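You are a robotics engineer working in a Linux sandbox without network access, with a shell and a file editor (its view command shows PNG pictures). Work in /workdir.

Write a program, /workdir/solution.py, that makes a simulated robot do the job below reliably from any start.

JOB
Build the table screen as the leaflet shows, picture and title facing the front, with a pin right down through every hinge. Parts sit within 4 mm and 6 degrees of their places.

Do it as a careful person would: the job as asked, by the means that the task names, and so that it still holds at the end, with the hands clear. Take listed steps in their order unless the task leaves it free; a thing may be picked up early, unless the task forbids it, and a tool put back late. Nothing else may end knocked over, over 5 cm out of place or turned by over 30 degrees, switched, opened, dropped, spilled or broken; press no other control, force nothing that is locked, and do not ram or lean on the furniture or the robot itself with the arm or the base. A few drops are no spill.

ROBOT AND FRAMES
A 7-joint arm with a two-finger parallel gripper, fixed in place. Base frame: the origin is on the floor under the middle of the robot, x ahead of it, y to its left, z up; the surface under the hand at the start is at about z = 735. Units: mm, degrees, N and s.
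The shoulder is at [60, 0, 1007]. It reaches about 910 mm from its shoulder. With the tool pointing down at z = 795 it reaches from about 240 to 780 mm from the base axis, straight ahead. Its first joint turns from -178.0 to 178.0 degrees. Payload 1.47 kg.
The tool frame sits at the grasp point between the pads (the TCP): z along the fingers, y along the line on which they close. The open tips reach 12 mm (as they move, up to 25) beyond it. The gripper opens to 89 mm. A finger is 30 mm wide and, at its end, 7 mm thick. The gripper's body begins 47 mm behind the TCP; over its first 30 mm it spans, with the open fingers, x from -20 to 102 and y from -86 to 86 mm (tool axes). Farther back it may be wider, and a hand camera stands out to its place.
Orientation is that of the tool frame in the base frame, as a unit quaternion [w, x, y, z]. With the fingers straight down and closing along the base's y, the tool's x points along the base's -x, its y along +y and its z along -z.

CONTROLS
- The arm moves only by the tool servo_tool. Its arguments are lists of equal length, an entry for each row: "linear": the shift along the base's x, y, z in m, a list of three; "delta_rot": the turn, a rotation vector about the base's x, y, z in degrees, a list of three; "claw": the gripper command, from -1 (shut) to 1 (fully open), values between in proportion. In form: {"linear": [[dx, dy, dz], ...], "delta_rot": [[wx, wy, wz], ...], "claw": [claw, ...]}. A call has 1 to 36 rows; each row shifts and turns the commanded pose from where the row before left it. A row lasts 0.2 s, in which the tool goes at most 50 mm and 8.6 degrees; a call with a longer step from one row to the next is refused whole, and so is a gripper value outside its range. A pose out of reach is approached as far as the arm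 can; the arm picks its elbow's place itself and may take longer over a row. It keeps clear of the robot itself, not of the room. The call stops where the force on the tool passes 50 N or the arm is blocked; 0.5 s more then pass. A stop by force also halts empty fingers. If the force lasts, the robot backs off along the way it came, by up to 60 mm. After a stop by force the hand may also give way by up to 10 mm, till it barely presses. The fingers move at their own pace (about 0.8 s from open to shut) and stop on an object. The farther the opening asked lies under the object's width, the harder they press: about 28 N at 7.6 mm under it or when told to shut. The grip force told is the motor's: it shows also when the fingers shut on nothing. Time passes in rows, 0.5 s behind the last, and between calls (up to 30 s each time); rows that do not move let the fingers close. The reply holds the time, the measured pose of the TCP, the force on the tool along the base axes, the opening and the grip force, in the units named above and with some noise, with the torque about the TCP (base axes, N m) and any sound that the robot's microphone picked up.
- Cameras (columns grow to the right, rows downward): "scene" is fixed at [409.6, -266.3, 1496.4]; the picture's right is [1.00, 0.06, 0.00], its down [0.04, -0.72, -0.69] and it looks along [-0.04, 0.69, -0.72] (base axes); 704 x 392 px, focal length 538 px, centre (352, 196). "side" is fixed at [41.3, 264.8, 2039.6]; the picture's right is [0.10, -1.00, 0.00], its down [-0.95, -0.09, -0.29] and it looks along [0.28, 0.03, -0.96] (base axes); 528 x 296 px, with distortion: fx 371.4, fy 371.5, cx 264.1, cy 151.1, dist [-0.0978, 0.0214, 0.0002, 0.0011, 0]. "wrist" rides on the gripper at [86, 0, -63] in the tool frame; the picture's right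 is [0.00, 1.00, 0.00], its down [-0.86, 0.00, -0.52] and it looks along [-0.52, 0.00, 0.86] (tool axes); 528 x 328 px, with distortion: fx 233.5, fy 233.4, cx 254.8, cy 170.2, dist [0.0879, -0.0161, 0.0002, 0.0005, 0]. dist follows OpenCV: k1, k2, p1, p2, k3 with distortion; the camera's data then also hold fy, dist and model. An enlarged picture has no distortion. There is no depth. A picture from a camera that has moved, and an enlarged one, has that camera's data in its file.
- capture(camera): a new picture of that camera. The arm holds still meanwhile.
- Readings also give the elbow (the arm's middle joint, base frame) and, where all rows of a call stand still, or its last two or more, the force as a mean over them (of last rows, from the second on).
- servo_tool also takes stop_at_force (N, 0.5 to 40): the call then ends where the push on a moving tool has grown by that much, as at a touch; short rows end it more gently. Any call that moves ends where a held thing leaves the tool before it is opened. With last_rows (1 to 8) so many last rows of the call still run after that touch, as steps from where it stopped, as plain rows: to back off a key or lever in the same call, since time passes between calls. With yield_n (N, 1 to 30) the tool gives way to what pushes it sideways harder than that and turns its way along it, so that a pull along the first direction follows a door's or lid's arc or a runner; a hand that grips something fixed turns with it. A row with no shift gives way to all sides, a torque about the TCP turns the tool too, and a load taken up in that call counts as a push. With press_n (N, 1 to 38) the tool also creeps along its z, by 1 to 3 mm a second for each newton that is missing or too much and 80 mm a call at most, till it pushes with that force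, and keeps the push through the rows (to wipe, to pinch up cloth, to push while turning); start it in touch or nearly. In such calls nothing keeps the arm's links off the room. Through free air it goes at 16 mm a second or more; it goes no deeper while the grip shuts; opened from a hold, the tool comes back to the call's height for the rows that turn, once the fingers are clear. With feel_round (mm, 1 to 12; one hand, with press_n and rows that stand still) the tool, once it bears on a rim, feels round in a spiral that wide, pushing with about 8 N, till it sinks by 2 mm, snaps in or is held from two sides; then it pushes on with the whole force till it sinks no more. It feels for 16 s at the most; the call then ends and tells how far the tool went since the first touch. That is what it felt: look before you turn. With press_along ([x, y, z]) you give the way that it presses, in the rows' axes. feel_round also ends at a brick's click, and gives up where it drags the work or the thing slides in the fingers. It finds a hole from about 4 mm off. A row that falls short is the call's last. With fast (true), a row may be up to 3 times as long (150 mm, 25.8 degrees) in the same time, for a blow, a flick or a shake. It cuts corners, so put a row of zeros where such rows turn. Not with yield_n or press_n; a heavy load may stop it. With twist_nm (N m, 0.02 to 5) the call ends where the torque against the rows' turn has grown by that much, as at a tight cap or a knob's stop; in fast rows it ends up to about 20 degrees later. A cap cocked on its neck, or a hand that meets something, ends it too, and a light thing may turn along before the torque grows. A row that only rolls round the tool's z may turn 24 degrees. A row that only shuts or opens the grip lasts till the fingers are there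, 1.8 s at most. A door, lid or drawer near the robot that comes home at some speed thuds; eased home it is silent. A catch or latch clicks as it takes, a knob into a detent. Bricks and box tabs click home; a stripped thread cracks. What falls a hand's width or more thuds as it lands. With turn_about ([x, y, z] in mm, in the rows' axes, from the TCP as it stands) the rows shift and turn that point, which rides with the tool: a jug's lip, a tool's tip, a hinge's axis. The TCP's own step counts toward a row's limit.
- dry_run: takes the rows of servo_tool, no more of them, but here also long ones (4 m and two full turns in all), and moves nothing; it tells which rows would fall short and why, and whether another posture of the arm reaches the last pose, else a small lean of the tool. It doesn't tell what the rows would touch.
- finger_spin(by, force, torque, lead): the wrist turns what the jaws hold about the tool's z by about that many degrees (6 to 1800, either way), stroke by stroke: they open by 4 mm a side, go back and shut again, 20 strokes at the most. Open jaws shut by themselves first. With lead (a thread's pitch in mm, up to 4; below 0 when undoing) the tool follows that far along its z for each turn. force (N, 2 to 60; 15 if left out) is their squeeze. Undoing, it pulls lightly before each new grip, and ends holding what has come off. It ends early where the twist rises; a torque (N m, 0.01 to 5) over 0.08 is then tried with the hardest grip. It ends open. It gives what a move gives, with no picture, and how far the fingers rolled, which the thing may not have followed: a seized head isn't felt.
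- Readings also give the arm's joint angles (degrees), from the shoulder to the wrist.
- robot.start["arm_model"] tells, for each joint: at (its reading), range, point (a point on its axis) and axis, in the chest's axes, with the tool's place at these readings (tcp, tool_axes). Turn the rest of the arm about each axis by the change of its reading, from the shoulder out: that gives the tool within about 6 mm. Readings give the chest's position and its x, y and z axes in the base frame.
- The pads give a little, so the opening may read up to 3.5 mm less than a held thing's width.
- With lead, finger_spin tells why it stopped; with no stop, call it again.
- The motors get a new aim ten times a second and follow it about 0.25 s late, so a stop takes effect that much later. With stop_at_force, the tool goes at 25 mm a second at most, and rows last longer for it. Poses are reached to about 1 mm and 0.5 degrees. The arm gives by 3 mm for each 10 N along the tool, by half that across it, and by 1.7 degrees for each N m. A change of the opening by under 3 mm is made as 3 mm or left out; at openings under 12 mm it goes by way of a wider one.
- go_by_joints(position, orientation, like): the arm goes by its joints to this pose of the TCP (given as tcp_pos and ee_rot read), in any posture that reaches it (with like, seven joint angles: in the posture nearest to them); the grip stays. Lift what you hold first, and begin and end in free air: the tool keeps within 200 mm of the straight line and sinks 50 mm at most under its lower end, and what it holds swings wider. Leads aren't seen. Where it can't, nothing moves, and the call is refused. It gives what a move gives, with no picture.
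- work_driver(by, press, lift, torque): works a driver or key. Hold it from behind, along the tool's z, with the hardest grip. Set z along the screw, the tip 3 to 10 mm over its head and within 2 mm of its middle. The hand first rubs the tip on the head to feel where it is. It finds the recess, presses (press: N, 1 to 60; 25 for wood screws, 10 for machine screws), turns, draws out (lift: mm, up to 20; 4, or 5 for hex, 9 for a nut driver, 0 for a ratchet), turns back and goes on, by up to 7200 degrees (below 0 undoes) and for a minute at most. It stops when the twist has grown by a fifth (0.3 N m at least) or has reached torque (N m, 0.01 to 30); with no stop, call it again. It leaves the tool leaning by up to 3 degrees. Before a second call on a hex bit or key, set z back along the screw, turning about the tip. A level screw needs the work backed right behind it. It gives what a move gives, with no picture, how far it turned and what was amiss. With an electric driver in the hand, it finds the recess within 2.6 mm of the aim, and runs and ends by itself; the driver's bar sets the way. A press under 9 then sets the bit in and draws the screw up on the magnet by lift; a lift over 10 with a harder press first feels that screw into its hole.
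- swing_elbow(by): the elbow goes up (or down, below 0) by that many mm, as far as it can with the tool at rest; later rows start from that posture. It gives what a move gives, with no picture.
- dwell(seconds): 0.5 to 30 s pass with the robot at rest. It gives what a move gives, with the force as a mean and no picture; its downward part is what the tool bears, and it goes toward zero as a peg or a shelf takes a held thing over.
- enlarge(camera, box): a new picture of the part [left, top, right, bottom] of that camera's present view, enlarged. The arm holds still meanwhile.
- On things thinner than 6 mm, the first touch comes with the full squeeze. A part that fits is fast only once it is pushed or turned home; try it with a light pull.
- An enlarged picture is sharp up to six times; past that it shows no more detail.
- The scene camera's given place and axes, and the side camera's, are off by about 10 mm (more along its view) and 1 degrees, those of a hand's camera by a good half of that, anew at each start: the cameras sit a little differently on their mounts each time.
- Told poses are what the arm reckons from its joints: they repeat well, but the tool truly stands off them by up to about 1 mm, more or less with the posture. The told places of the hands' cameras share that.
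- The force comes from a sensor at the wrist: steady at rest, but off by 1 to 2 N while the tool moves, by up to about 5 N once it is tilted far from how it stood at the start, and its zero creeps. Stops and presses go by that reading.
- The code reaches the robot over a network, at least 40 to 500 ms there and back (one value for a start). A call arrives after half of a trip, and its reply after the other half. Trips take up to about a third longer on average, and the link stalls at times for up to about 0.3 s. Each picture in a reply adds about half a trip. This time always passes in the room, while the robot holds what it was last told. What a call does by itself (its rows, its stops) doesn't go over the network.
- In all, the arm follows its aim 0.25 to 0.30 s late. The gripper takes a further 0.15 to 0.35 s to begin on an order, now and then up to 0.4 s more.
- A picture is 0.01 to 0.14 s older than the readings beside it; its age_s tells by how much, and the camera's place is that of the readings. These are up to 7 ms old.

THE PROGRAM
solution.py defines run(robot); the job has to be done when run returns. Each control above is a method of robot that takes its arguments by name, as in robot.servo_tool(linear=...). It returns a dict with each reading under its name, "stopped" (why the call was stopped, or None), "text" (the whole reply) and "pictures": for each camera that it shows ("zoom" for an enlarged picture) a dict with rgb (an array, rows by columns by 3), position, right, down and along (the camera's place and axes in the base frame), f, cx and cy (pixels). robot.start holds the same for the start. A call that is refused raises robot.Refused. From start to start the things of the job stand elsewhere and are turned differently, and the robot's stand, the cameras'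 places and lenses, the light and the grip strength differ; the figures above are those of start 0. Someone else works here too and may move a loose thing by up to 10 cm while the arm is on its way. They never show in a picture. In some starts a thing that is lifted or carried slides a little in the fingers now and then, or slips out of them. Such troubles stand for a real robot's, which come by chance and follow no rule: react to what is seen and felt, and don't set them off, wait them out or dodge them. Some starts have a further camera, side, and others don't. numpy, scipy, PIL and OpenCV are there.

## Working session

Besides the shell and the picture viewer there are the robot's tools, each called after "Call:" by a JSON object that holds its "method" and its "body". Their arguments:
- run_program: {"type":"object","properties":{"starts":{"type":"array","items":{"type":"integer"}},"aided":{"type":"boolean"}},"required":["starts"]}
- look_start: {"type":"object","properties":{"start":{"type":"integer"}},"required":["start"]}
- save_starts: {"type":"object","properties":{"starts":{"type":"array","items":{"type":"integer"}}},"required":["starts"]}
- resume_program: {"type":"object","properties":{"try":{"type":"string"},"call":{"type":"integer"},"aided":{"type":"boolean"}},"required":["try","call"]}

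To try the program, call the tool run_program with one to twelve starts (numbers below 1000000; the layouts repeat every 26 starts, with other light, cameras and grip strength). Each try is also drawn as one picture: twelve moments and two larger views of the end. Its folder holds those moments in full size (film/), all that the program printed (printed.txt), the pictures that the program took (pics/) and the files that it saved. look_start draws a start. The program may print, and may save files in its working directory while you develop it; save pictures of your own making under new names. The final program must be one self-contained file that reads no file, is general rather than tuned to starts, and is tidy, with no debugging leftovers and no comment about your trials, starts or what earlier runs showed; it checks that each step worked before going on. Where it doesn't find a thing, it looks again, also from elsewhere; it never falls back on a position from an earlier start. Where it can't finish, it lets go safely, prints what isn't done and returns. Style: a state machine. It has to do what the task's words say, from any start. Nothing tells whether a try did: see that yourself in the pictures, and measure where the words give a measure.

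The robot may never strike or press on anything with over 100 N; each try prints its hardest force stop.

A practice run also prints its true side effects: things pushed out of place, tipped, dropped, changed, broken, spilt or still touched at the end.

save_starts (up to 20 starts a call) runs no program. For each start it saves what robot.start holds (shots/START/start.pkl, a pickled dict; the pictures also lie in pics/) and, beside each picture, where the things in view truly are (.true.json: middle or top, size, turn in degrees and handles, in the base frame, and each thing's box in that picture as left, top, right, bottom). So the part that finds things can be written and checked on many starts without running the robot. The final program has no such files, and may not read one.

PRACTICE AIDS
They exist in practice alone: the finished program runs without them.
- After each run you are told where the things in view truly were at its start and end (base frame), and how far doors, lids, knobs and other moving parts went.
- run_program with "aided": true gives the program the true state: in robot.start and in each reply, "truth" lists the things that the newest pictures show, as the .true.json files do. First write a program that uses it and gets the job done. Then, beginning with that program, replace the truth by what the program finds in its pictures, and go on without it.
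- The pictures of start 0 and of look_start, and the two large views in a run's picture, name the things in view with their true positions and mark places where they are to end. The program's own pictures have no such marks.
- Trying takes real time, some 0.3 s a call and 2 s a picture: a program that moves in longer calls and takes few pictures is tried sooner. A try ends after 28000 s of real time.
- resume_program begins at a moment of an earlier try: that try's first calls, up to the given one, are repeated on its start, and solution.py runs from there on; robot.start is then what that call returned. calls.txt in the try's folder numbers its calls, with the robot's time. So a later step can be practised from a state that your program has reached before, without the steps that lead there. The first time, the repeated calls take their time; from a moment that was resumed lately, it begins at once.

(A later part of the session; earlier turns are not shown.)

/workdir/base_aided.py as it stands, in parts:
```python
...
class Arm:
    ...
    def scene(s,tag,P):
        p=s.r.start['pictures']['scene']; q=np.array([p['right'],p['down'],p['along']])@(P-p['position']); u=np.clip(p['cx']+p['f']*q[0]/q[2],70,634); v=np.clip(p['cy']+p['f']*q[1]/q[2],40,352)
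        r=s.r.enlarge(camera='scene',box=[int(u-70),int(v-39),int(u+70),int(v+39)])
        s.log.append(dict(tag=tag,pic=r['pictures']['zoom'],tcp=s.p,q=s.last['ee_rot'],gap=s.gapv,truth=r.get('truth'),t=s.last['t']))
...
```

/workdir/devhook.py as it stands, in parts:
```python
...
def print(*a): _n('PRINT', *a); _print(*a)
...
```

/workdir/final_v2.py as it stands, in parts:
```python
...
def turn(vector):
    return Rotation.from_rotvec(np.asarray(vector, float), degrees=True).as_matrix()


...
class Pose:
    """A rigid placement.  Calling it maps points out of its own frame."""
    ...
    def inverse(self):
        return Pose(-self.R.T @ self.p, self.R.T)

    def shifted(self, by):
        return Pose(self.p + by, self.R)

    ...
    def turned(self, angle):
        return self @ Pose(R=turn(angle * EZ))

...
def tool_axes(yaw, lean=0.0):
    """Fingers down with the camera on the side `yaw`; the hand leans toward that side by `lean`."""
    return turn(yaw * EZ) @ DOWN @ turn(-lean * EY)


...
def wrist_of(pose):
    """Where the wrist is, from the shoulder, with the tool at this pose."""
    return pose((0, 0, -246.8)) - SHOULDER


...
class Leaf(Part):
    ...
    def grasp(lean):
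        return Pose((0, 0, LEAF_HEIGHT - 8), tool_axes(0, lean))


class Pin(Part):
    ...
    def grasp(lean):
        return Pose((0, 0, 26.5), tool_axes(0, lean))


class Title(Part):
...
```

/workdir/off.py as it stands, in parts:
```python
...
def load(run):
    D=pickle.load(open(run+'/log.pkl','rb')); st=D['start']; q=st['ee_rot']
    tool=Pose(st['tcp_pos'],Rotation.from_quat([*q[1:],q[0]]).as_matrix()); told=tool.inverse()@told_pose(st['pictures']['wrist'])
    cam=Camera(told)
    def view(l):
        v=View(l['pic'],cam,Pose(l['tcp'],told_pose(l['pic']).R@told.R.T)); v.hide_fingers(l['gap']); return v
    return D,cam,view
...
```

```bash
cd /workdir && cat > t_reach.py <<'EOF'
import importlib.util,sys,numpy as np
spec=importlib.util.spec_from_file_location('s','final_v2.py'); s=importlib.util.module_from_spec(spec); spec.loader.exec_module(s)
np.set_printoptions(precision=1,suppress=True)
pl=s.Pose((595,381,777),s.turn(-45*s.EZ))
def r(p):
    w=s.wrist_of(p); return np.hypot(np.hypot(*w[:2])-76,w[2])
for j in range(5):
    p=s.Pin(j); seat=pl@p.seat; g=p.grasp(0)
    print(p.name,seat.p,'seat+45',round(r((seat@g).shifted(45*s.EZ)),1),'hover',round(r((seat@g).shifted((p.depth+p.clearance)*s.EZ)),1), (seat@g).p, 'depth',p.depth)
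for i in range(6):
    p=s.Leaf(i); seat=pl@p.seat
    print(p.name,seat.p,[ (l,round(r((seat@p.grasp(l)).shifted(45*s.EZ)))) for l in (0,10,-10,20,-20)])
p=s.Title(); print(r((pl@p.seat@p.grasp(15)).shifted(45*s.EZ)))
EOF
python3 t_reach.py; cat src/20_shapes.py | head -80; python3 - <<'EOF'
import glob,json
for f in sorted(glob.glob('/workdir/shots/*/pics/*scene.true.json'),key=lambda x:int(x.split('/')[3])):
    T=json.load(open(f))
    T=T if isinstance(T,list) else T.get('things',T)
    for t in T:
        if 'plinth' in t['name']: print(f.split('/')[3],t.get('centre'),t.get('turn') )
EOF
```

```text
pin 1 [523.3 452.9 877. ] seat+45 602.1 hover 621.1 [523.3 452.9 903.5] depth 79.0
pin 2 [576.  433.7 877. ] seat+45 627.0 hover 645.3 [576.  433.7 903.5] depth 79.0
pin 3 [595.1 381.1 877. ] seat+45 610.7 hover 629.5 [595.1 381.1 903.5] depth 79.0
pin 4 [647.7 362.  877. ] seat+45 642.5 hover 660.3 [647.7 362.  903.5] depth 79.0
pin 5 [666.9 309.3 877. ] seat+45 633.8 hover 651.9 [666.9 309.3 903.5] depth 79.0
purple leaf [513.8 479.2 765. ] [(0, 604), (10, 585), (-10, 623), (20, 568), (-20, 641)]
blue leaf [549.7 443.3 765. ] [(0, 604), (10, 624), (-10, 585), (20, 643), (-20, 567)]
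teal leaf [585.5 407.4 765. ] [(0, 609), (10, 596), (-10, 622), (20, 585), (-20, 635)]
green leaf [621.4 371.5 765. ] [(0, 617), (10, 641), (-10, 592), (20, 665), (-20, 568)]
orange leaf [657.3 335.7 765. ] [(0, 628), (10, 622), (-10, 635), (20, 616), (-20, 643)]
red leaf [693.2 299.8 765. ] [(0, 643), (10, 672), (-10, 614), (20, 700), (-20, 585)]
486.26794338465044
# ---------------------------------------------------------------- the parts

COLOURS = ("purple", "blue", "teal", "green", "orange", "red")   # the leaflet's order, from the left

# Hue of each material as (log R/G, log B/G), with the slate of the plinth as grey.
HUES = {
    "purple": [(0.25, 0.39), (0.22, 0.18)], "blue": [(-0.15, 0.41), (-0.02, 0.3)],
    "teal": [(-0.45, -0.03), (-0.25, -0.09)], "green": [(-0.42, -0.53), (-0.25, -0.5)],
    "orange": [(0.55, -0.56), (0.62, -0.94)], "red": [(0.75, -0.16), (0.5, -0.15)],
    "brass": [(0.25, -0.86), (0.22, -0.7)], "wood": [(0.24, -0.39), (0.3, -0.45)],
    "grey": [(0.05, -0.11), (0.0, 0.02)],
}
METAL = ("brass", "grey")   # as a signal: how far a hue lies from the second toward the first

# The plinth's frame lies in the plane of the sockets' rims; the other frames are at the
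# foot of a leaf or of the title, and under the head of a pin.
BOARD_LEVEL, TABLE_LEVEL = -30.0, -42.0
SOCKET_DEPTH, TITLE_SOCKET_DEPTH = 12.0, 7.0
LEAF_HEIGHT, KNUCKLE_X, KNUCKLE_SPLIT = 112.0, 28.0, 62.0
PIN_SHAFT, PIN_HEAD, PIN_RACK_HEIGHT = 79.0, 13.0, 82.0
SOCKETS = [Pose(((i - 2.5) * 50.75, 12, 0), turn((25 if i % 2 else -25) * EZ)) for i in range(6)]
TITLE_SOCKET = Pose((0, -33, -5))
LEAF_SEATS = [socket.shifted(-SOCKET_DEPTH * EZ) for socket in SOCKETS]
PIN_SEATS = [Pose(seat((-KNUCKLE_X, 0, LEAF_HEIGHT))) for seat in LEAF_SEATS[1:]]
TITLE_SEAT = TITLE_SOCKET.shifted(-TITLE_SOCKET_DEPTH * EZ)
RIMS = [(socket, 17.1, 5.64) for socket in SOCKETS] + [(TITLE_SOCKET, 33.1, 5.1)]


@dataclass
class Piece:
    """A convex set of points whose outline shows as a fall of `signal`; without one it only hides others."""
    points: np.ndarray
    signal: object
    facing: np.ndarray = None   # given for a flat mark, which shows from that side only


@dataclass
class Probe:
    """Points at which `signal` is high (weight above 0) or low (below 0)."""
    points: np.ndarray
    signal: str
    weight: float
    facing: np.ndarray = None


@dataclass
class Shape:
    pieces: list
    probes: list
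    middle: np.ndarray
    radius: float
    material: object = None     # the signal by which it is first spotted
    flat: bool = False          # hard to tell when seen edge on


def rod(x, *profile):
    """A body of revolution about the upright through (x, 0), from (radius, z) pairs."""
    a = np.radians(np.arange(0, 360, 10))
    return np.vstack([np.c_[x + r * np.cos(a), r * np.sin(a), np.full(len(a), z)] for r, z in profile])


def border(half_x, half_y, step):
    """Points round a level rectangle."""
    xs, ys = (np.linspace(-h, h, max(2, int(2 * h / step) + 1)) for h in (half_x, half_y))
    return np.vstack([grid(xs, [-half_y, half_y], [0]), grid([-half_x, half_x], ys, [0])])


def plinth_shape():
    slab = -13 * EZ
    return Shape(
        [Piece(at(grid([-x, x], [-y, y], [0])), "light", EZ) for at, x, y in RIMS],
        [Probe(border(178, 54, 25) + slab, "light", 1), Probe(border(163, 41, 25) + slab, "light", -1),
         Probe(np.vstack([at(border(x - 1, y - 1, 8)) for at, x, y in RIMS]), "light", 1),
         Probe(np.vstack([at(border(x + 5, y + 5, 10)) for at, x, y in RIMS[:6]]), "light", -1)],
        np.zeros(3), 180)


def leaf_shape(colour, bare=False):
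    """A leaf in a holder or socket; a bare one also shows its tab."""
    tab, cover = Piece(grid([-14, 14], [-2.5, 2.5], [0, 13]), METAL), Piece(grid([-21, 21], [-4, 4], [0, 13]), None)
0 [489.0, 416.0, 762.0] None
2 [489.0, 416.0, 762.0] None
3 [454.0, 451.0, 762.0] None
5 [525.0, 451.0, 762.0] None
6 [489.0, 345.0, 762.0] None
7 [489.0, 416.0, 762.0] None
8 [525.0, 380.0, 762.0] None
9 [525.0, 380.0, 762.0] None
10 [454.0, 380.0, 762.0] None
12 [489.0, 416.0, 762.0] None
13 [419.0, 416.0, 762.0] None
14 [560.0, 345.0, 762.0] None
15 [525.0, 451.0, 762.0] None
```

Call:
{"method": "save_starts", "body": {"starts": [1,4,11,16,17,18,19,20,21,22,23,24,25]}}

```text
shots/1: start.pkl, pics/000_scene.true.json, pics/000_wrist.true.json, pics/000_side.true.json
shots/4: start.pkl, pics/000_scene.true.json, pics/000_wrist.true.json, pics/000_side.true.json
shots/11: start.pkl, pics/000_scene.true.json, pics/000_wrist.true.json, pics/000_side.true.json
shots/16: start.pkl, pics/000_scene.true.json, pics/000_wrist.true.json, pics/000_side.true.json
shots/17: start.pkl, pics/000_scene.true.json, pics/000_wrist.true.json, pics/000_side.true.json
shots/18: start.pkl, pics/000_scene.true.json, pics/000_wrist.true.json, pics/000_side.true.json
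shots/19: start.pkl, pics/000_scene.true.json, pics/000_wrist.true.json, pics/000_side.true.json
shots/20: start.pkl, pics/000_scene.true.json, pics/000_wrist.true.json, pics/000_side.true.json
shots/21: start.pkl, pics/000_scene.true.json, pics/000_wrist.true.json, pics/000_side.true.json
shots/22: start.pkl, pics/000_scene.true.json, pics/000_wrist.true.json, pics/000_side.true.json
shots/23: start.pkl, pics/000_scene.true.json, pics/000_wrist.true.json, pics/000_side.true.json
shots/24: start.pkl, pics/000_scene.true.json, pics/000_wrist.true.json, pics/000_side.true.json
shots/25: start.pkl, pics/000_scene.true.json, pics/000_wrist.true.json, pics/000_side.true.json
```

```bash
cd /workdir && sed -n 80,200p src/20_shapes.py; grep -n "def finger_reach" -A8 src/*.py; grep -n "SPARE" src/*.py | head -3
```

```text
    tab, cover = Piece(grid([-14, 14], [-2.5, 2.5], [0, 13]), METAL), Piece(grid([-21, 21], [-4, 4], [0, 13]), None)
    pieces = [Piece(grid([-22.9, 22.9], [-2.5, 2.5], [13, LEAF_HEIGHT]), METAL), tab if bare else cover]
    ring = np.vstack([grid([-26, 26], [0], np.linspace(20, 105, 6)), grid([-15, 0, 15], [0], [6, 118])])
    probes = [Probe(ring, colour, -1)]
    if bare:
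        probes += [Probe(grid([-9, 0, 9], [0], [4, 9]), "brass", 0.15),
                   Probe(grid([-9, 0, 9], [0], [117, 122]), "brass", -0.15)]
    for side in (-1, 1):
        pieces.append(Piece(grid([-21.2, 21.2], [2.5 * side], [15.5, 110]), (colour, "brass"), side * EY))
        probes.append(Probe(grid([-18, 0, 18], [2.5 * side], np.linspace(20, 105, 6)), colour, 1, side * EY))
    upper, lower = (KNUCKLE_SPLIT + 1, LEAF_HEIGHT), (13, KNUCKLE_SPLIT)
    for x, (low, top), spare, there in ((-KNUCKLE_X, upper, lower, colour != COLOURS[0]),
                                        (KNUCKLE_X, lower, upper, colour != COLOURS[-1])):
        if there:
            pieces += [Piece(rod(x, (3.9, low), (3.9, top)), METAL), Piece(rod(x, (2.1, top - 1.1)), "dark", EZ)]
        probes += [Probe(grid([x * 1.04], [0], np.linspace(low + 6, top - 6, 5)), "brass", 0.2 if there else -0.1),
                   Probe(grid([x * 1.04], [0], np.linspace(spare[0] + 12, spare[1] - 12, 4)), "brass", -0.1)]
    return Shape(pieces, probes, 62 * EZ, 62, colour, flat=True)


def held_leaf_shape(colour):
    """What tells the place of a leaf that is seen edge on from its right: its lower end, bore and upper corner."""
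    glint = np.vstack([grid([22], [-2.4, 2.4], [LEAF_HEIGHT + 0.15]), grid([23.1], [-2.4, 2.4], [LEAF_HEIGHT - 0.65])])
    pieces = [Piece(glint, "light", unit(EX + EZ))]
    if colour == COLOURS[-1]:
        pieces += [Piece(grid([20, 22.9], [-2.5, 2.5], [13, 20]), METAL),
                   Piece(grid([0, 22.9], [-2.6, 2.6], [19, 100]), None)]
    else:
        pieces += [Piece(rod(KNUCKLE_X, (3.9, 13), (3.9, 16)), METAL),
                   Piece(rod(KNUCKLE_X, (4, 18), (4, KNUCKLE_SPLIT)), None),
                   Piece(rod(KNUCKLE_X, (2.1, KNUCKLE_SPLIT - 1.1)), "dark", EZ)]
    return Shape(pieces, [], 62 * EZ, 62)


def pin_shape(bare=False):
    """A pin that hangs by its head; a bare one also shows its shaft."""
    head = Piece(rod(0, (7.4, 0), (7.4, 8), (6.9, 10.6), (5.9, 12.3), (3, PIN_HEAD)), METAL)
    inside = rod(0, (5, 3), (5, 9))[::4]
    if not bare:
        return Shape([head], [Probe(inside, "brass", 1), Probe(rod(0, (14, 6))[::2], "brass", -1)], 6 * EZ, 12, "brass")
    along = np.linspace(-72, -8, 17)
    outside = np.vstack([grid([-13, 13], [0], [0, 6, 12]), grid([0], [0], [19])])
    return Shape(
        [head, Piece(rod(0, (1.6, 0), (1.6, 5 - PIN_SHAFT), (0.5, -PIN_SHAFT)), "line")],
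        [Probe(inside, "brass", 0.4), Probe(outside, "brass", -0.4),
         Probe(grid([0], [0], along), "line", 0.7), Probe(grid([-6, 6], [0], along), "line", -0.5),
         Probe(grid([0], [0], along), "brass", -0.5)],
        6 * EZ, 80)


def title_shape(bare=False):
    """The title plate in its holder or socket, or bare."""
    xs = np.linspace(-24, 24, 7)
    pieces = [Piece(grid([-29.7, 29.7], [-2, 2], [0 if bare else 9, 24.7]), METAL),
              Piece(grid([-28, 28], [-2], [8, 23.4]), METAL[::-1], -EY)]
    if bare:
        ring = np.vstack([grid(xs, [0], [-6, 31]), grid([-36, 36], [0], [4, 12, 20])])
        probes = [Probe(ring, "brass", -0.7), Probe(grid(xs, [2], [3, 9, 15, 21]), "brass", 1, EY),
                  Probe(grid(xs, [-2], [2, 5.5]), "brass", 1, -EY), Probe(grid(xs, [-2], [12, 19]), "brass", -0.7, -EY)]
        return Shape(pieces, probes, 12 * EZ, 34, "brass", flat=True)
    pieces.append(Piece(grid([-31, 31], [-3, 3], [0, 9]), None))
    ring = np.vstack([grid(xs, [0], [33]), grid([-42, 42], [0], [4, 14, 24]), grid(xs, [-13, 13], [0])])
    probes = [Probe(grid(np.linspace(-28, 28, 15), [0], [24.7]), METAL, 0.7),
              Probe(ring, METAL, -0.7), Probe(ring, "wood", -0.7)]
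    for side in (-1, 1):
        holder = grid(np.linspace(-34, 34, 11), [7 * side], [3, 7])
        probes += [Probe(holder, "wood", 0.7, side * EY), Probe(holder, METAL, -0.6 * side, side * EY),
                   Probe(grid(xs, [2 * side], [14, 19]), METAL, 0.6 * side, side * EY)]
    return Shape(pieces, probes, 16 * EZ, 34, METAL, flat=True)


PLINTH = plinth_shape()
SLAB = Shape([], [Probe(border(158, 33, 25), "shade", 1), Probe(grid(span(175, 25), [-62, 62], [0]), "shade", -1),
                  Probe(grid([-188, 188], span(40, 20), [0]), "shade", -0.5)], np.zeros(3), 180)
src/30_vision.py:8:def finger_reach(gap):
src/30_vision.py-9-    """How far the finger tips stand beyond the TCP at this opening."""
src/30_vision.py-10-    return float(np.interp(gap, (30, 60, 89), (25, 20, 12)))
src/30_vision.py-11-
src/30_vision.py-12-
src/30_vision.py-13-class Camera:
src/30_vision.py-14-    """What is known of a camera: its pose on its carrier and the hue that grey has in it."""
src/30_vision.py-15-
src/30_vision.py-16-    def __init__(self, mount):
src/55_righting.py:3:SPARE = 10.0        # by this much the fingers open wider than a fallen part
src/55_righting.py:10:            for gap in (width, width + SPARE) for back, outer in ((0, 8), (13, 12.5), (35, 24))]
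src/60_job.py:245:        arm.opening = part.opening + SPARE * part.lost      # one that fell back may lean in its holder
```

```bash
cd /workdir && cat > t_reach.py <<'EOF'
import importlib.util,sys,numpy as np,glob,json
spec=importlib.util.spec_from_file_location('s','final_v2.py'); s=importlib.util.module_from_spec(spec); spec.loader.exec_module(s)
np.set_printoptions(precision=0,suppress=True)
def r(p):
    w=s.wrist_of(p); return np.hypot(np.hypot(*w[:2])-76,w[2])
for d in sorted(glob.glob('/workdir/shots/*'),key=lambda x:int(x.split('/')[3])):
    TT=[]
    for f in glob.glob(d+'/pics/*.true.json'):
        T=json.load(open(f)); TT+=T if isinstance(T,list) else T.get('things',T)
    P=[t for t in TT if 'plinth' in t['name']]
    if not P: print(d,'none'); continue
    c=P[0]['centre']; yaw=[v for k,v in P[0].items() if 'turn' in k]
    pl=s.Pose((c[0],c[1],c[2]+15),s.turn(-45*s.EZ))
    rel=s.Pose((489,416,777),pl.R).inverse()(pl.p)
    hv=[round(r((pl@s.Pin(j).seat@s.Pin.grasp(0)).shifted(99*s.EZ))) for j in range(5)]
    lv=[t for t in TT if 'leaf' in t['name']]
    far=max(np.hypot(t['centre'][0]-60,t['centre'][1]) for t in lv)
    print(d.split('/')[3],c,yaw,rel,hv,'farthest leaf',round(far))
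EOF
python3 t_reach.py
```

```text
0 [489.0, 416.0, 762.0] [] [0. 0. 0.] [582, 598, 575, 599, 584] farthest leaf 845
/workdir/shots/1 none
2 [489.0, 416.0, 762.0] [] [0. 0. 0.] [582, 598, 575, 599, 584] farthest leaf 671
3 [454.0, 451.0, 762.0] [] [-49.   0.   0.] [590, 603, 576, 597, 578] farthest leaf 685
/workdir/shots/4 none
5 [525.0, 451.0, 762.0] [] [ 1. 50.  0.] [627, 644, 621, 645, 630] farthest leaf 717
6 [489.0, 345.0, 762.0] [] [ 50. -50.   0.] [532, 551, 533, 561, 551] farthest leaf 795
7 [489.0, 416.0, 762.0] [] [0. 0. 0.] [582, 598, 575, 599, 584] farthest leaf 827
8 [525.0, 380.0, 762.0] [] [51.  0.  0.] [576, 597, 578, 606, 595] farthest leaf 844
9 [525.0, 380.0, 762.0] [] [51.  0.  0.] [576, 597, 578, 606, 595] farthest leaf 691
10 [454.0, 380.0, 762.0] [] [  1. -50.   0.] [537, 553, 530, 554, 540] farthest leaf 625
/workdir/shots/11 none
12 [489.0, 416.0, 762.0] [] [0. 0. 0.] [582, 598, 575, 599, 584] farthest leaf 851
13 [419.0, 416.0, 762.0] [] [-49. -49.   0.] [547, 558, 532, 552, 534] farthest leaf 640
14 [560.0, 345.0, 762.0] [] [100.   0.   0.] [575, 599, 584, 615, 608] farthest leaf 715
15 [525.0, 451.0, 762.0] [] [ 1. 50.  0.] [627, 644, 621, 645, 630] farthest leaf 717
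16 [595.0, 380.0, 762.0] [] [100.  49.   0.] [620, 645, 629, 660, 651] farthest leaf 758
17 [525.0, 451.0, 762.0] [] [ 1. 50.  0.] [627, 644, 621, 645, 630] farthest leaf 717
/workdir/shots/18 none
19 [525.0, 380.0, 762.0] [] [51.  0.  0.] [576, 597, 578, 606, 595] farthest leaf 842
/workdir/shots/20 none
/workdir/shots/21 none
22 [489.0, 416.0, 762.0] [] [0. 0. 0.] [582, 598, 575, 599, 584] farthest leaf 819
/workdir/shots/23 none
/workdir/shots/24 none
/workdir/shots/25 none
```

```bash
cd /workdir && python3 - <<'EOF'
import json,glob
for s in (16,18,24):
  for f in sorted(glob.glob(f'/workdir/shots/{s}/pics/*.true.json')):
    T=json.load(open(f)); T=T if isinstance(T,list) else T.get('things',T)
    print(s,f[-20:],len(T))
    if 'scene' in f and s!=24:
        for t in T: print('   ',{k:v for k,v in t.items() if k not in('box',)})
EOF
cat src/55_righting.py
```

```text
16 /000_scene.true.json 14
    {'name': 'purple screen leaf', 'centre': [669.0, 94.0, 803.0], 'size': [55.0, 8.0, 112.0], 'yaw': -45.0, 'tilt': 0, 'foot_top_z': [747.0, 859.0]}
    {'name': 'blue screen leaf', 'centre': [316.0, 568.0, 803.0], 'size': [64.0, 8.0, 112.0], 'yaw': -45.0, 'tilt': 0, 'foot_top_z': [747.0, 859.0]}
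    {'name': 'teal screen leaf', 'centre': [786.0, 98.0, 803.0], 'size': [64.0, 8.0, 112.0], 'yaw': -45.0, 'tilt': 0, 'foot_top_z': [747.0, 859.0]}
    {'name': 'green screen leaf', 'centre': [440.0, 571.0, 803.0], 'size': [64.0, 8.0, 112.0], 'yaw': -45.0, 'tilt': 0, 'foot_top_z': [747.0, 859.0]}
    {'name': 'orange screen leaf', 'centre': [313.0, 451.0, 803.0], 'size': [64.0, 8.0, 112.0], 'yaw': -45.0, 'tilt': 0, 'foot_top_z': [747.0, 859.0]}
    {'name': 'red screen leaf', 'centre': [783.0, 228.0, 803.0], 'size': [55.0, 8.0, 112.0], 'yaw': -45.0, 'tilt': 0, 'foot_top_z': [747.0, 859.0]}
    {'name': 'hinge pin', 'centre': [374.0, 357.0, 797.0], 'size': [15.0, 15.0, 92.0], 'yaw': -45.0, 'tilt': 0, 'foot_top_z': [751.0, 842.0]}
    {'name': 'hinge pin', 'centre': [401.0, 330.0, 797.0], 'size': [15.0, 15.0, 92.0], 'yaw': -45.0, 'tilt': 0, 'foot_top_z': [751.0, 842.0]}
    {'name': 'hinge pin', 'centre': [428.0, 303.0, 797.0], 'size': [15.0, 15.0, 92.0], 'yaw': -45.0, 'tilt': 0, 'foot_top_z': [751.0, 842.0]}
    {'name': 'hinge pin', 'centre': [455.0, 276.0, 797.0], 'size': [15.0, 15.0, 92.0], 'yaw': -45.0, 'tilt': 0, 'foot_top_z': [751.0, 842.0]}
    {'name': 'hinge pin', 'centre': [482.0, 250.0, 797.0], 'size': [15.0, 15.0, 92.0], 'yaw': -45.0, 'tilt': 0, 'foot_top_z': [751.0, 842.0]}
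    {'name': 'title plate', 'centre': [567.0, 175.0, 759.0], 'size': [60.0, 4.0, 25.0], 'yaw': -45.0, 'tilt': 0, 'foot_top_z': [747.0, 772.0]}
    {'name': 'screen board', 'centre': [556.0, 342.0, 782.0], 'size': [800.0, 320.0, 94.0], 'yaw': -45.0, 'tilt': 0, 'foot_top_z': [735.0, 829.0]}
    {'name': 'slate plinth', 'centre': [595.0, 380.0, 762.0], 'size': [340.0, 92.0, 30.0], 'yaw': -45.0, 'tilt': 0, 'foot_top_z': [747.0, 777.0]}
16 s/000_side.true.json 14
16 /000_wrist.true.json 14
18 /000_scene.true.json 11
    {'name': 'purple screen leaf', 'centre': [634.0, -12.0, 803.0], 'size': [55.0, 8.0, 112.0], 'yaw': -45.0, 'tilt': 0, 'foot_top_z': [747.0, 859.0]}
    {'name': 'blue screen leaf', 'centre': [281.0, 462.0, 803.0], 'size': [64.0, 8.0, 112.0], 'yaw': -45.0, 'tilt': 0, 'foot_top_z': [747.0, 859.0]}
    {'name': 'teal screen leaf', 'centre': [751.0, -8.0, 803.0], 'size': [64.0, 8.0, 112.0], 'yaw': -45.0, 'tilt': 0, 'foot_top_z': [747.0, 859.0]}
    {'name': 'green screen leaf', 'centre': [404.0, 465.0, 803.0], 'size': [64.0, 8.0, 112.0], 'yaw': -45.0, 'tilt': 0, 'foot_top_z': [747.0, 859.0]}
    {'name': 'orange screen leaf', 'centre': [277.0, 345.0, 803.0], 'size': [64.0, 8.0, 112.0], 'yaw': -45.0, 'tilt': 0, 'foot_top_z': [747.0, 859.0]}
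    {'name': 'red screen leaf', 'centre': [748.0, 122.0, 803.0], 'size': [55.0, 8.0, 112.0], 'yaw': -45.0, 'tilt': 0, 'foot_top_z': [747.0, 859.0]}
    {'name': 'hinge pin', 'centre': [339.0, 251.0, 797.0], 'size': [15.0, 15.0, 92.0], 'yaw': -45.0, 'tilt': 0, 'foot_top_z': [751.0, 842.0]}
    {'name': 'hinge pin', 'centre': [366.0, 224.0, 797.0], 'size': [15.0, 15.0, 92.0], 'yaw': -45.0, 'tilt': 0, 'foot_top_z': [751.0, 842.0]}
    {'name': 'hinge pin', 'centre': [392.0, 197.0, 797.0], 'size': [15.0, 15.0, 92.0], 'yaw': -45.0, 'tilt': 0, 'foot_top_z': [751.0, 842.0]}
    {'name': 'hinge pin', 'centre': [419.0, 170.0, 797.0], 'size': [15.0, 15.0, 92.0], 'yaw': -45.0, 'tilt': 0, 'foot_top_z': [751.0, 842.0]}
    {'name': 'title plate', 'centre': [532.0, 69.0, 759.0], 'size': [60.0, 4.0, 25.0], 'yaw': -45.0, 'tilt': 0, 'foot_top_z': [747.0, 772.0]}
18 s/000_side.true.json 11
18 /000_wrist.true.json 11
24 /000_scene.true.json 12
24 s/000_side.true.json 12
24 /000_wrist.true.json 12
# ---------------------------------------------------------------- righting a fallen part

SPARE = 10.0        # by this much the fingers open wider than a fallen part
MOST_TILT = 63.0    # of the hand


def hand_points(width):
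    """All that the hand takes up, in the tool's frame, as it closes on that width."""
    half = [block(5, (-15, 15), (gap / 2, gap / 2 + outer), (-30, finger_reach(gap) - back))
            for gap in (width, width + SPARE) for back, outer in ((0, 8), (13, 12.5), (35, 24))]
    half += [block(10, (-14, 14), (0, width / 2 + 50), (-80, -28)),                                # linkage
             block(12, (-27, 27), (0, 53), (-90, -45)), block(14, (-41, 41), (0, 55), (-170, -90)),    # palm
             block(10, (66, 105), (0, 19), (-90, -45)), block(10, (30, 80), (0, 8), (-130, -70)),      # camera
             block(12, (-63, -40), (0, 25), (-150, -78)), block(25, (-60, 60), (0, 60), (-330, -170))]
    return np.vstack([np.vstack(half) * (1, side, 1) for side in (-1, 1)])


def comfortable(tool):
    return tool_tilt(tool) <= MOST_TILT and abs(wrist_roll(tool)) < 165 and in_reach(tool.shifted(45 * EZ))


@dataclass
class Plan:
    grasp: Pose     # of the tool, in the part's frame
    width: float
    berths: list    # (the part's pose, how far above that it has to be let go), the best first
    cost: float


class Righting:
    """Plans how to bring a fallen part into a holder, if need be by way of another place to lie."""

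    def __init__(self, part, blocks, holders, clearings):
        self.part, self.holders, self.clearings = part, holders, clearings
        self.hands = {width: hand_points(width) for _, _, width in part.pinches}
        self.heights = np.zeros((2000, 2000), np.float32)
        for points in sorted(blocks, key=lambda points: points[:, 2].max()):
            cv2.fillConvexPoly(self.heights, cv2.convexHull(self.cells(points)), points[:, 2].max())

    @staticmethod
    def cells(points):
        return (points[:, :2] + 1000).round().clip(0, 1999).astype(np.int32)

    def clearance(self, points):
        x, y = self.cells(points).T
        return (points[:, 2] - self.heights[y, x]).min()

    def grasps(self, pose):
        """(grasp, width, cost) of each way to take the part at this pose, as deep as there is room for."""
        for rank, (point, yaw, width) in enumerate(self.part.pinches):
            for side, lean in grid([0, 180], range(-150, 151, 5)):
                R = tool_axes(yaw + side, lean)
                if tool_tilt(pose @ Pose(R=R)) > MOST_TILT:
                    continue
                lower_corner = np.array([-np.sign(pose.R[2] @ R[:, 0]), 0, 1])
                for inset in (15, 10, 7, 5.5, 4.5, 3.6, 2.8, 2.3, 1.8, 1.2):
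                    grasp = Pose(point - R @ (lower_corner * (np.array([15, 0, finger_reach(width)]) - inset)), R)
                    tool = pose @ grasp
                    if comfortable(tool) and grasp.inverse()(self.part.body)[:, 2].min() > -42 \
                            and self.clearance(tool(self.hands[width])) > -0.3:
                        yield grasp, width, 6 * rank + 10 / inset + (tool_tilt(tool) / 10) ** 2
                        break

    def moves(self, grasps, places, drop):
        """The plans by which the part gets to one of the places and falls by no more than `drop` there."""
        plans = []
        for grasp, width, cost in grasps:
            berths = []
            for place in places:
                tool = place @ grasp
                if comfortable(tool):
                    short = max(0.0, 0.5 - self.clearance(tool(self.hands[width])))
                    if short <= drop:
                        strain = (tool_tilt(tool) / 10) ** 2 + (wrist_roll(tool) / 100) ** 4
                        berths.append((strain + short / 3, place, short))
            berths.sort(key=lambda berth: berth[0])
            if berths:
                plans.append(Plan(grasp, width, [berth[1:] for berth in berths], cost + berths[0][0]))
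        return sorted(plans, key=lambda plan: plan.cost)

    def lying_places(self, near):
        """Poses in which the part lies on bare board with room round it, the nearest first."""
        part, attitudes = self.part, attitudes_of(range(0, 360, 30), *self.part.lays)
        room = block(8, *zip(part.body.min(0) - 4, part.body.max(0) + 4))
        for spot in sorted(self.clearings, key=lambda spot: np.linalg.norm(spot - near)):
            for R in attitudes:
                place = Pose(spot - R @ part.body.mean(0), R)
                x, y = self.cells(place(room)).T
                if abs(self.heights[y, x] - spot[2]).max() < 1:
                    yield place.shifted((spot[2] - place(part.body)[:, 2].min()) * EZ)

    def plans(self, pose):
        grasps, drop = list(self.grasps(pose)), self.part.depth - 4.5
        yield from self.moves(grasps, self.holders, drop)[:4]
        for place in self.lying_places(pose.p) if grasps else ():
            plans = self.moves(grasps, [place], 3)
            if plans and self.moves(self.grasps(place), self.holders, drop):
                yield plans[0]
```

```bash
cd /workdir && cat > t_reach2.py <<'EOF'
import importlib.util,sys,numpy as np,glob,json
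spec=importlib.util.spec_from_file_location('s','final_v2.py'); s=importlib.util.module_from_spec(spec); spec.loader.exec_module(s)
np.set_printoptions(precision=0,suppress=True)
EZ=s.EZ
def r(p):
    w=s.wrist_of(p); return np.hypot(np.hypot(*w[:2])-76,w[2])
R=s.turn(-45*EZ); p16=s.Pose((595,380,777),R); p0=s.Pose((489,416,777),R)
slots=[p16.inverse()@s.Pose((x,y,747),R) for x,y in ((669,94),(316,568),(786,98),(440,571),(313,451),(783,228))]
print([a.p for a in slots])
for ox in (-100,0,50,100,150):
  for oy in (-50,0,50,100):
    pl=p0@s.Pose((ox,oy,0)); worst=[]
    for i in range(6):
        L=s.Leaf(i); seat=pl@L.seat; hov=seat@s.Pose(L.aside+37*EZ); w=0
        for sl in slots:
          for flip in (0,):
            at=(pl@sl).turned(flip)
            w=max(w,min(max(r((at@L.grasp(l)).shifted(45*EZ)),r((seat@L.grasp(l)).shifted(45*EZ)),r(hov@L.grasp(l))) for l in L.leans))
        worst.append(round(w))
    pins=[]
    for j in range(5):
        P=s.Pin(j); hov=(pl@P.seat).shifted(99*EZ); got=None
        for yaw,l in ((0,0),(90,-6),(90,-10),(90,-14),(90,-18)):
            if r(hov@s.Pose((0,0,26.5),s.tool_axes(yaw,l)))<638: got=l;break
        pins.append(got)
    print(ox,oy,worst,pins)
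EOF
python3 t_reach2.py
```

```text
[array([ 255., -150.,  -30.]), array([-330.,  -64.,  -30.]), array([334., -64., -30.]), array([-245.,   25.,  -30.]), array([-250., -149.,  -30.]), array([240.,  25., -30.])]
-100 -50 [553, 553, 553, 553, 553, 557] [0, 0, 0, 0, 0]
-100 0 [599, 599, 599, 599, 599, 605] [0, 0, 0, 0, 0]
-100 50 [645, 645, 645, 645, 645, 653] [-6, -6, 0, -6, 0]
-100 100 [692, 693, 692, 692, 692, 700] [-14, -18, -10, -14, -10]
0 -50 [549, 537, 542, 538, 542, 548] [0, 0, 0, 0, 0]
0 0 [595, 584, 588, 586, 588, 595] [0, 0, 0, 0, 0]
0 50 [642, 631, 635, 634, 635, 642] [0, -6, 0, -6, 0]
0 100 [689, 679, 683, 682, 682, 689] [-10, -14, -10, -14, -10]
50 -50 [556, 541, 550, 541, 550, 543] [0, 0, 0, 0, 0]
50 0 [603, 588, 595, 588, 595, 590] [0, 0, 0, 0, 0]
50 50 [650, 635, 642, 635, 642, 637] [0, -6, 0, -6, -6]
50 100 [696, 682, 689, 682, 691, 684] [-10, -14, -10, -18, -14]
100 -50 [559, 559, 559, 559, 559, 559] [0, 0, 0, 0, 0]
100 0 [604, 604, 604, 604, 604, 604] [0, 0, 0, 0, 0]
100 50 [653, 650, 650, 650, 653, 650] [0, -6, 0, -6, -6]
100 100 [701, 697, 697, 697, 701, 697] [-10, -14, -10, -18, -18]
150 -50 [580, 580, 580, 580, 580, 580] [0, 0, 0, 0, 0]
150 0 [624, 624, 624, 624, 624, 624] [0, 0, 0, 0, 0]
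150 50 [668, 668, 668, 668, 668, 668] [0, -6, -6, -10, -10]
150 100 [714, 714, 714, 714, 714, 714] [-10, -18, -14, None, None]
```

```bash
cd /workdir && cat >> t_reach2.py <<'EOF'
print()
for ox,oy in ((100,50),(0,50),(50,50),(-50,50),(-100,50)):
    pl=p0@s.Pose((ox,oy,0)); print(ox,oy)
    for sl in slots:
        row=[]
        for i in range(6):
            L=s.Leaf(i); seat=pl@L.seat; hov=seat@s.Pose(L.aside+37*EZ); at=pl@sl
            v,l=min((max(r((at@L.grasp(l)).shifted(45*EZ)),r((seat@L.grasp(l)).shifted(45*EZ))),l) for l in L.leans)
            v2,l2=min((max(r((at@L.grasp(l)).shifted(45*EZ)),r(hov@L.grasp(l))),l) for l in L.leans)
            row.append('%d@%d/%d'%(v,l,v2))
        print('  ',sl.p[:2],[round(r((at@L.grasp(l)).shifted(45*EZ))) for l in (-25,0,25)],row)
EOF
python3 t_reach2.py | tail -36; grep -n "go_by" runs/034_start16/calls.txt | head -5;  grep -c "go_by" runs/034_start*/calls.txt
```

```text
100 50
   [ 255. -150.] [498, 557, 618] ['585@10/589', '558@-25/549', '593@15/596', '556@-25/549', '616@20/622', '570@-25/565']
   [-330.  -64.] [602, 564, 531] ['559@25/565', '584@-10/579', '579@25/586', '587@-15/585', '614@25/622', '594@-20/594']
   [334. -64.] [609, 671, 733] ['632@-15/634', '609@-25/609', '632@-15/632', '609@-25/609', '638@-15/645', '609@-25/609']
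   [-245.   25.] [648, 625, 608] ['608@25/608', '621@5/617', '608@25/608', '625@0/623', '614@25/622', '629@-5/629']
   [-250. -149.] [492, 462, 438] ['559@25/565', '558@-25/549', '579@25/586', '556@-25/549', '614@25/622', '570@-25/565']
   [240.  25.] [650, 696, 744] ['650@-25/652', '650@-25/650', '650@-25/650', '650@-25/650', '650@-25/652', '650@-25/650']
0 50
   [ 255. -150.] [461, 506, 554] ['555@25/559', '575@-25/565', '559@25/565', '557@-25/549', '580@25/587', '556@-25/549']
   [-330.  -64.] [656, 605, 558] ['557@25/559', '606@0/605', '559@25/565', '605@0/605', '580@25/587', '615@-5/611']
   [334. -64.] [566, 616, 669] ['616@0/616', '575@-25/565', '612@-5/616', '565@-25/565', '615@-5/616', '565@-25/565']
   [-245.   25.] [687, 651, 620] ['619@25/619', '631@15/627', '619@25/619', '633@15/631', '619@25/619', '641@10/637']
   [-250. -149.] [542, 496, 455] ['555@25/559', '575@-25/565', '559@25/565', '557@-25/549', '580@25/587', '556@-25/549']
   [240.  25.] [623, 656, 694] ['641@-10/641', '622@-25/622', '635@-15/635', '622@-25/622', '634@-20/635', '622@-25/622']
50 50
   [ 255. -150.] [477, 530, 585] ['574@20/574', '564@-25/555', '574@20/580', '555@-25/547', '595@25/603', '561@-25/555']
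   [-330.  -64.] [628, 583, 542] ['555@25/560', '595@-5/591', '567@25/574', '597@-5/591', '595@25/603', '601@-10/600']
   [334. -64.] [586, 642, 700] ['628@-10/630', '585@-25/585', '620@-10/624', '585@-25/585', '626@-10/630', '585@-25/585']
   [-245.   25.] [666, 637, 612] ['612@25/612', '625@10/621', '612@25/612', '630@10/625', '612@25/612', '636@0/636']
   [-250. -149.] [515, 477, 444] ['555@25/560', '564@-25/555', '567@25/574', '555@-25/547', '595@25/603', '561@-25/555']
   [240.  25.] [635, 674, 718] ['649@-20/649', '634@-25/634', '642@-20/642', '634@-25/634', '642@-20/642', '634@-25/634']
-50 50
   [ 255. -150.] [448, 485, 527] ['559@25/562', '589@-25/578', '555@25/560', '564@-25/555', '568@25/574', '555@-25/547']
   [-330.  -64.] [686, 630, 576] ['576@25/576', '618@5/615', '576@25/576', '618@5/613', '576@25/576', '620@5/618']
   [334. -64.] [549, 593, 640] ['610@5/611', '589@-25/578', '602@5/602', '564@-25/555', '602@5/602', '555@-25/548']
   [-245.   25.] [711, 669, 631] ['631@25/631', '637@20/633', '631@25/631', '637@20/637', '631@25/631', '645@15/645']
   [-250. -149.] [571, 519, 470] ['559@25/562', '589@-25/578', '555@25/560', '570@-25/562', '568@25/574', '565@-20/560']
   [240.  25.] [614, 641, 672] ['636@-5/638', '614@-25/614', '628@-10/630', '614@-25/614', '627@-15/628', '614@-25/614']
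-100 50
   [ 255. -150.] [440, 468, 502] ['566@25/569', '606@-25/595', '555@25/559', '574@-25/564', '560@25/565', '557@-25/549']
   [-330.  -64.] [718, 657, 598] ['598@25/598', '632@10/626', '598@25/598', '627@15/621', '598@25/598', '632@10/627']
   [334. -64.] [536, 572, 614] ['597@15/597', '606@-25/595', '589@10/592', '574@-25/564', '588@10/589', '557@-25/549']
   [-245.   25.] [737, 689, 645] ['645@25/645', '645@25/645', '645@25/645', '645@25/645', '645@25/645', '652@25/647']
   [-250. -149.] [603, 545, 489] ['566@25/569', '606@-25/598', '555@25/559', '586@-15/579', '560@25/565', '579@-15/577']
   [240.  25.] [609, 628, 653] ['632@5/632', '608@-25/608', '625@-5/627', '608@-25/608', '622@-10/623', '608@-25/608']
21:21 38.6 s go_by_joints
162:162 373.2 s go_by_joints
172:172 399.4 s go_by_joints
183:183 426.7 s go_by_joints
285:285 681.0 s go_by_joints
runs/034_start16/calls.txt:31
runs/034_start17/calls.txt:1
runs/034_start18/calls.txt:3
runs/034_start19/calls.txt:2
runs/034_start20/calls.txt:3
runs/034_start21/calls.txt:1
runs/034_start22/calls.txt:0
runs/034_start23/calls.txt:2
runs/034_start24/calls.txt:3
runs/034_start25/calls.txt:2
```

```bash
cd /workdir && cat > t_reach3.py <<'EOF'
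import importlib.util,sys,numpy as np,glob,json
spec=importlib.util.spec_from_file_location('s','final_v2.py'); s=importlib.util.module_from_spec(spec); spec.loader.exec_module(s)
np.set_printoptions(precision=0,suppress=True)
EZ=s.EZ
def r(p):
    w=s.wrist_of(p); return np.hypot(np.hypot(*w[:2])-76,w[2])
R=s.turn(-45*EZ); p0=s.Pose((489,416,777),R)
slots=np.array([(255,-150),(-330,-64),(334,-64),(-245,25),(-250,-149),(240,25)])
for d in sorted(glob.glob('/workdir/shots/*'),key=lambda x:int(x.split('/')[3])):
    TT={}
    for f in glob.glob(d+'/pics/*.true.json'):
        T=json.load(open(f))
        for t in (T if isinstance(T,list) else T.get('things',T)): TT[t['name']]=t
    L=[TT.get(c+' screen leaf') for c in s.COLOURS]
    if not all(L): print(d,'missing',list(TT)); continue
    loc=np.array([p0.inverse()(l['centre'])[:2] for l in L]); off=loc.mean(0)-slots.mean(0)
    pl=p0@s.Pose((*off,0)); row=[]
    for i,l in enumerate(L):
        P=s.Leaf(i); seat=pl@P.seat; hov=seat@s.Pose(P.aside+37*EZ); at=s.Pose((*l['centre'][:2],747),s.turn(l['yaw']*EZ))
        row.append(round(min(max(r((at@P.grasp(k)).shifted(45*EZ)),r((seat@P.grasp(k)).shifted(45*EZ)),r(hov@P.grasp(k))) for k in P.leans)))
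    print(d.split('/')[3],off,[int(np.argmin(np.linalg.norm(slots-(p-off),axis=1))) for p in loc],set(l['yaw'] for l in L),row)
EOF
python3 t_reach3.py
```

```text
0 [ 1. -1.] [0, 1, 2, 3, 4, 5] {-45.0} [516, 562, 567, 585, 540, 574]
1 [ 1. -1.] [0, 1, 2, 3, 4, 5] {-45.0} [516, 562, 567, 585, 540, 574]
2 [ 1. -1.] [0, 1, 2, 3, 4, 5] {-45.0} [516, 562, 567, 585, 540, 574]
3 [-49.  -0.] [0, 1, 2, 3, 4, 5] {-45.0} [513, 576, 560, 591, 527, 566]
4 [51. -0.] [0, 1, 2, 3, 4, 5] {-45.0} [530, 548, 578, 583, 558, 587]
5 [ 1. 50.] [0, 1, 2, 3, 4, 5] {-45.0} [559, 606, 616, 633, 587, 622]
6 [ 50. -51.] [0, 1, 2, 3, 4, 5] {-45.0} [489, 506, 534, 536, 513, 541]
7 [ 1. -1.] [0, 1, 2, 3, 4, 5] {-45.0} [516, 562, 567, 585, 540, 574]
8 [51. -0.] [0, 1, 2, 3, 4, 5] {-45.0} [530, 548, 578, 583, 558, 587]
9 [51. -0.] [0, 1, 2, 3, 4, 5] {-45.0} [530, 548, 578, 583, 558, 587]
10 [  1. -50.] [0, 1, 2, 3, 4, 5] {-45.0} [473, 517, 523, 537, 494, 527]
11 [ 1. 50.] [0, 1, 2, 3, 4, 5] {-45.0} [559, 606, 616, 633, 587, 622]
12 [ 1. -1.] [0, 1, 2, 3, 4, 5] {-45.0} [516, 562, 567, 585, 540, 574]
13 [-49. -50.] [0, 1, 2, 3, 4, 5] {-45.0} [465, 528, 513, 545, 480, 516]
14 [101.  -0.] [0, 1, 2, 3, 4, 5] {-45.0} [545, 536, 590, 577, 578, 604]
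15 [ 1. 50.] [0, 1, 2, 3, 4, 5] {-45.0} [559, 606, 616, 633, 587, 622]
16 [101.  50.] [0, 1, 2, 3, 4, 5] {-45.0} [589, 585, 633, 625, 622, 650]
17 [ 1. 50.] [0, 1, 2, 3, 4, 5] {-45.0} [559, 606, 616, 633, 587, 622]
18 [151. -50.] [0, 1, 2, 3, 4, 5] {-45.0} [516, 479, 556, 524, 559, 580]
19 [51. -0.] [0, 1, 2, 3, 4, 5] {-45.0} [530, 548, 578, 583, 558, 587]
20 [  1. -50.] [0, 1, 2, 3, 4, 5] {-45.0} [473, 517, 523, 537, 494, 527]
21 [101. -50.] [0, 1, 2, 3, 4, 5] {-45.0} [502, 492, 541, 530, 535, 558]
22 [ 1. -1.] [0, 1, 2, 3, 4, 5] {-45.0} [516, 562, 567, 585, 540, 574]
23 [ 1. -1.] [0, 1, 2, 3, 4, 5] {-45.0} [516, 562, 567, 585, 540, 574]
24 [101.  -0.] [0, 1, 2, 3, 4, 5] {-45.0} [545, 536, 590, 577, 578, 604]
25 [ 1. -1.] [0, 1, 2, 3, 4, 5] {-45.0} [516, 562, 567, 585, 540, 574]
```

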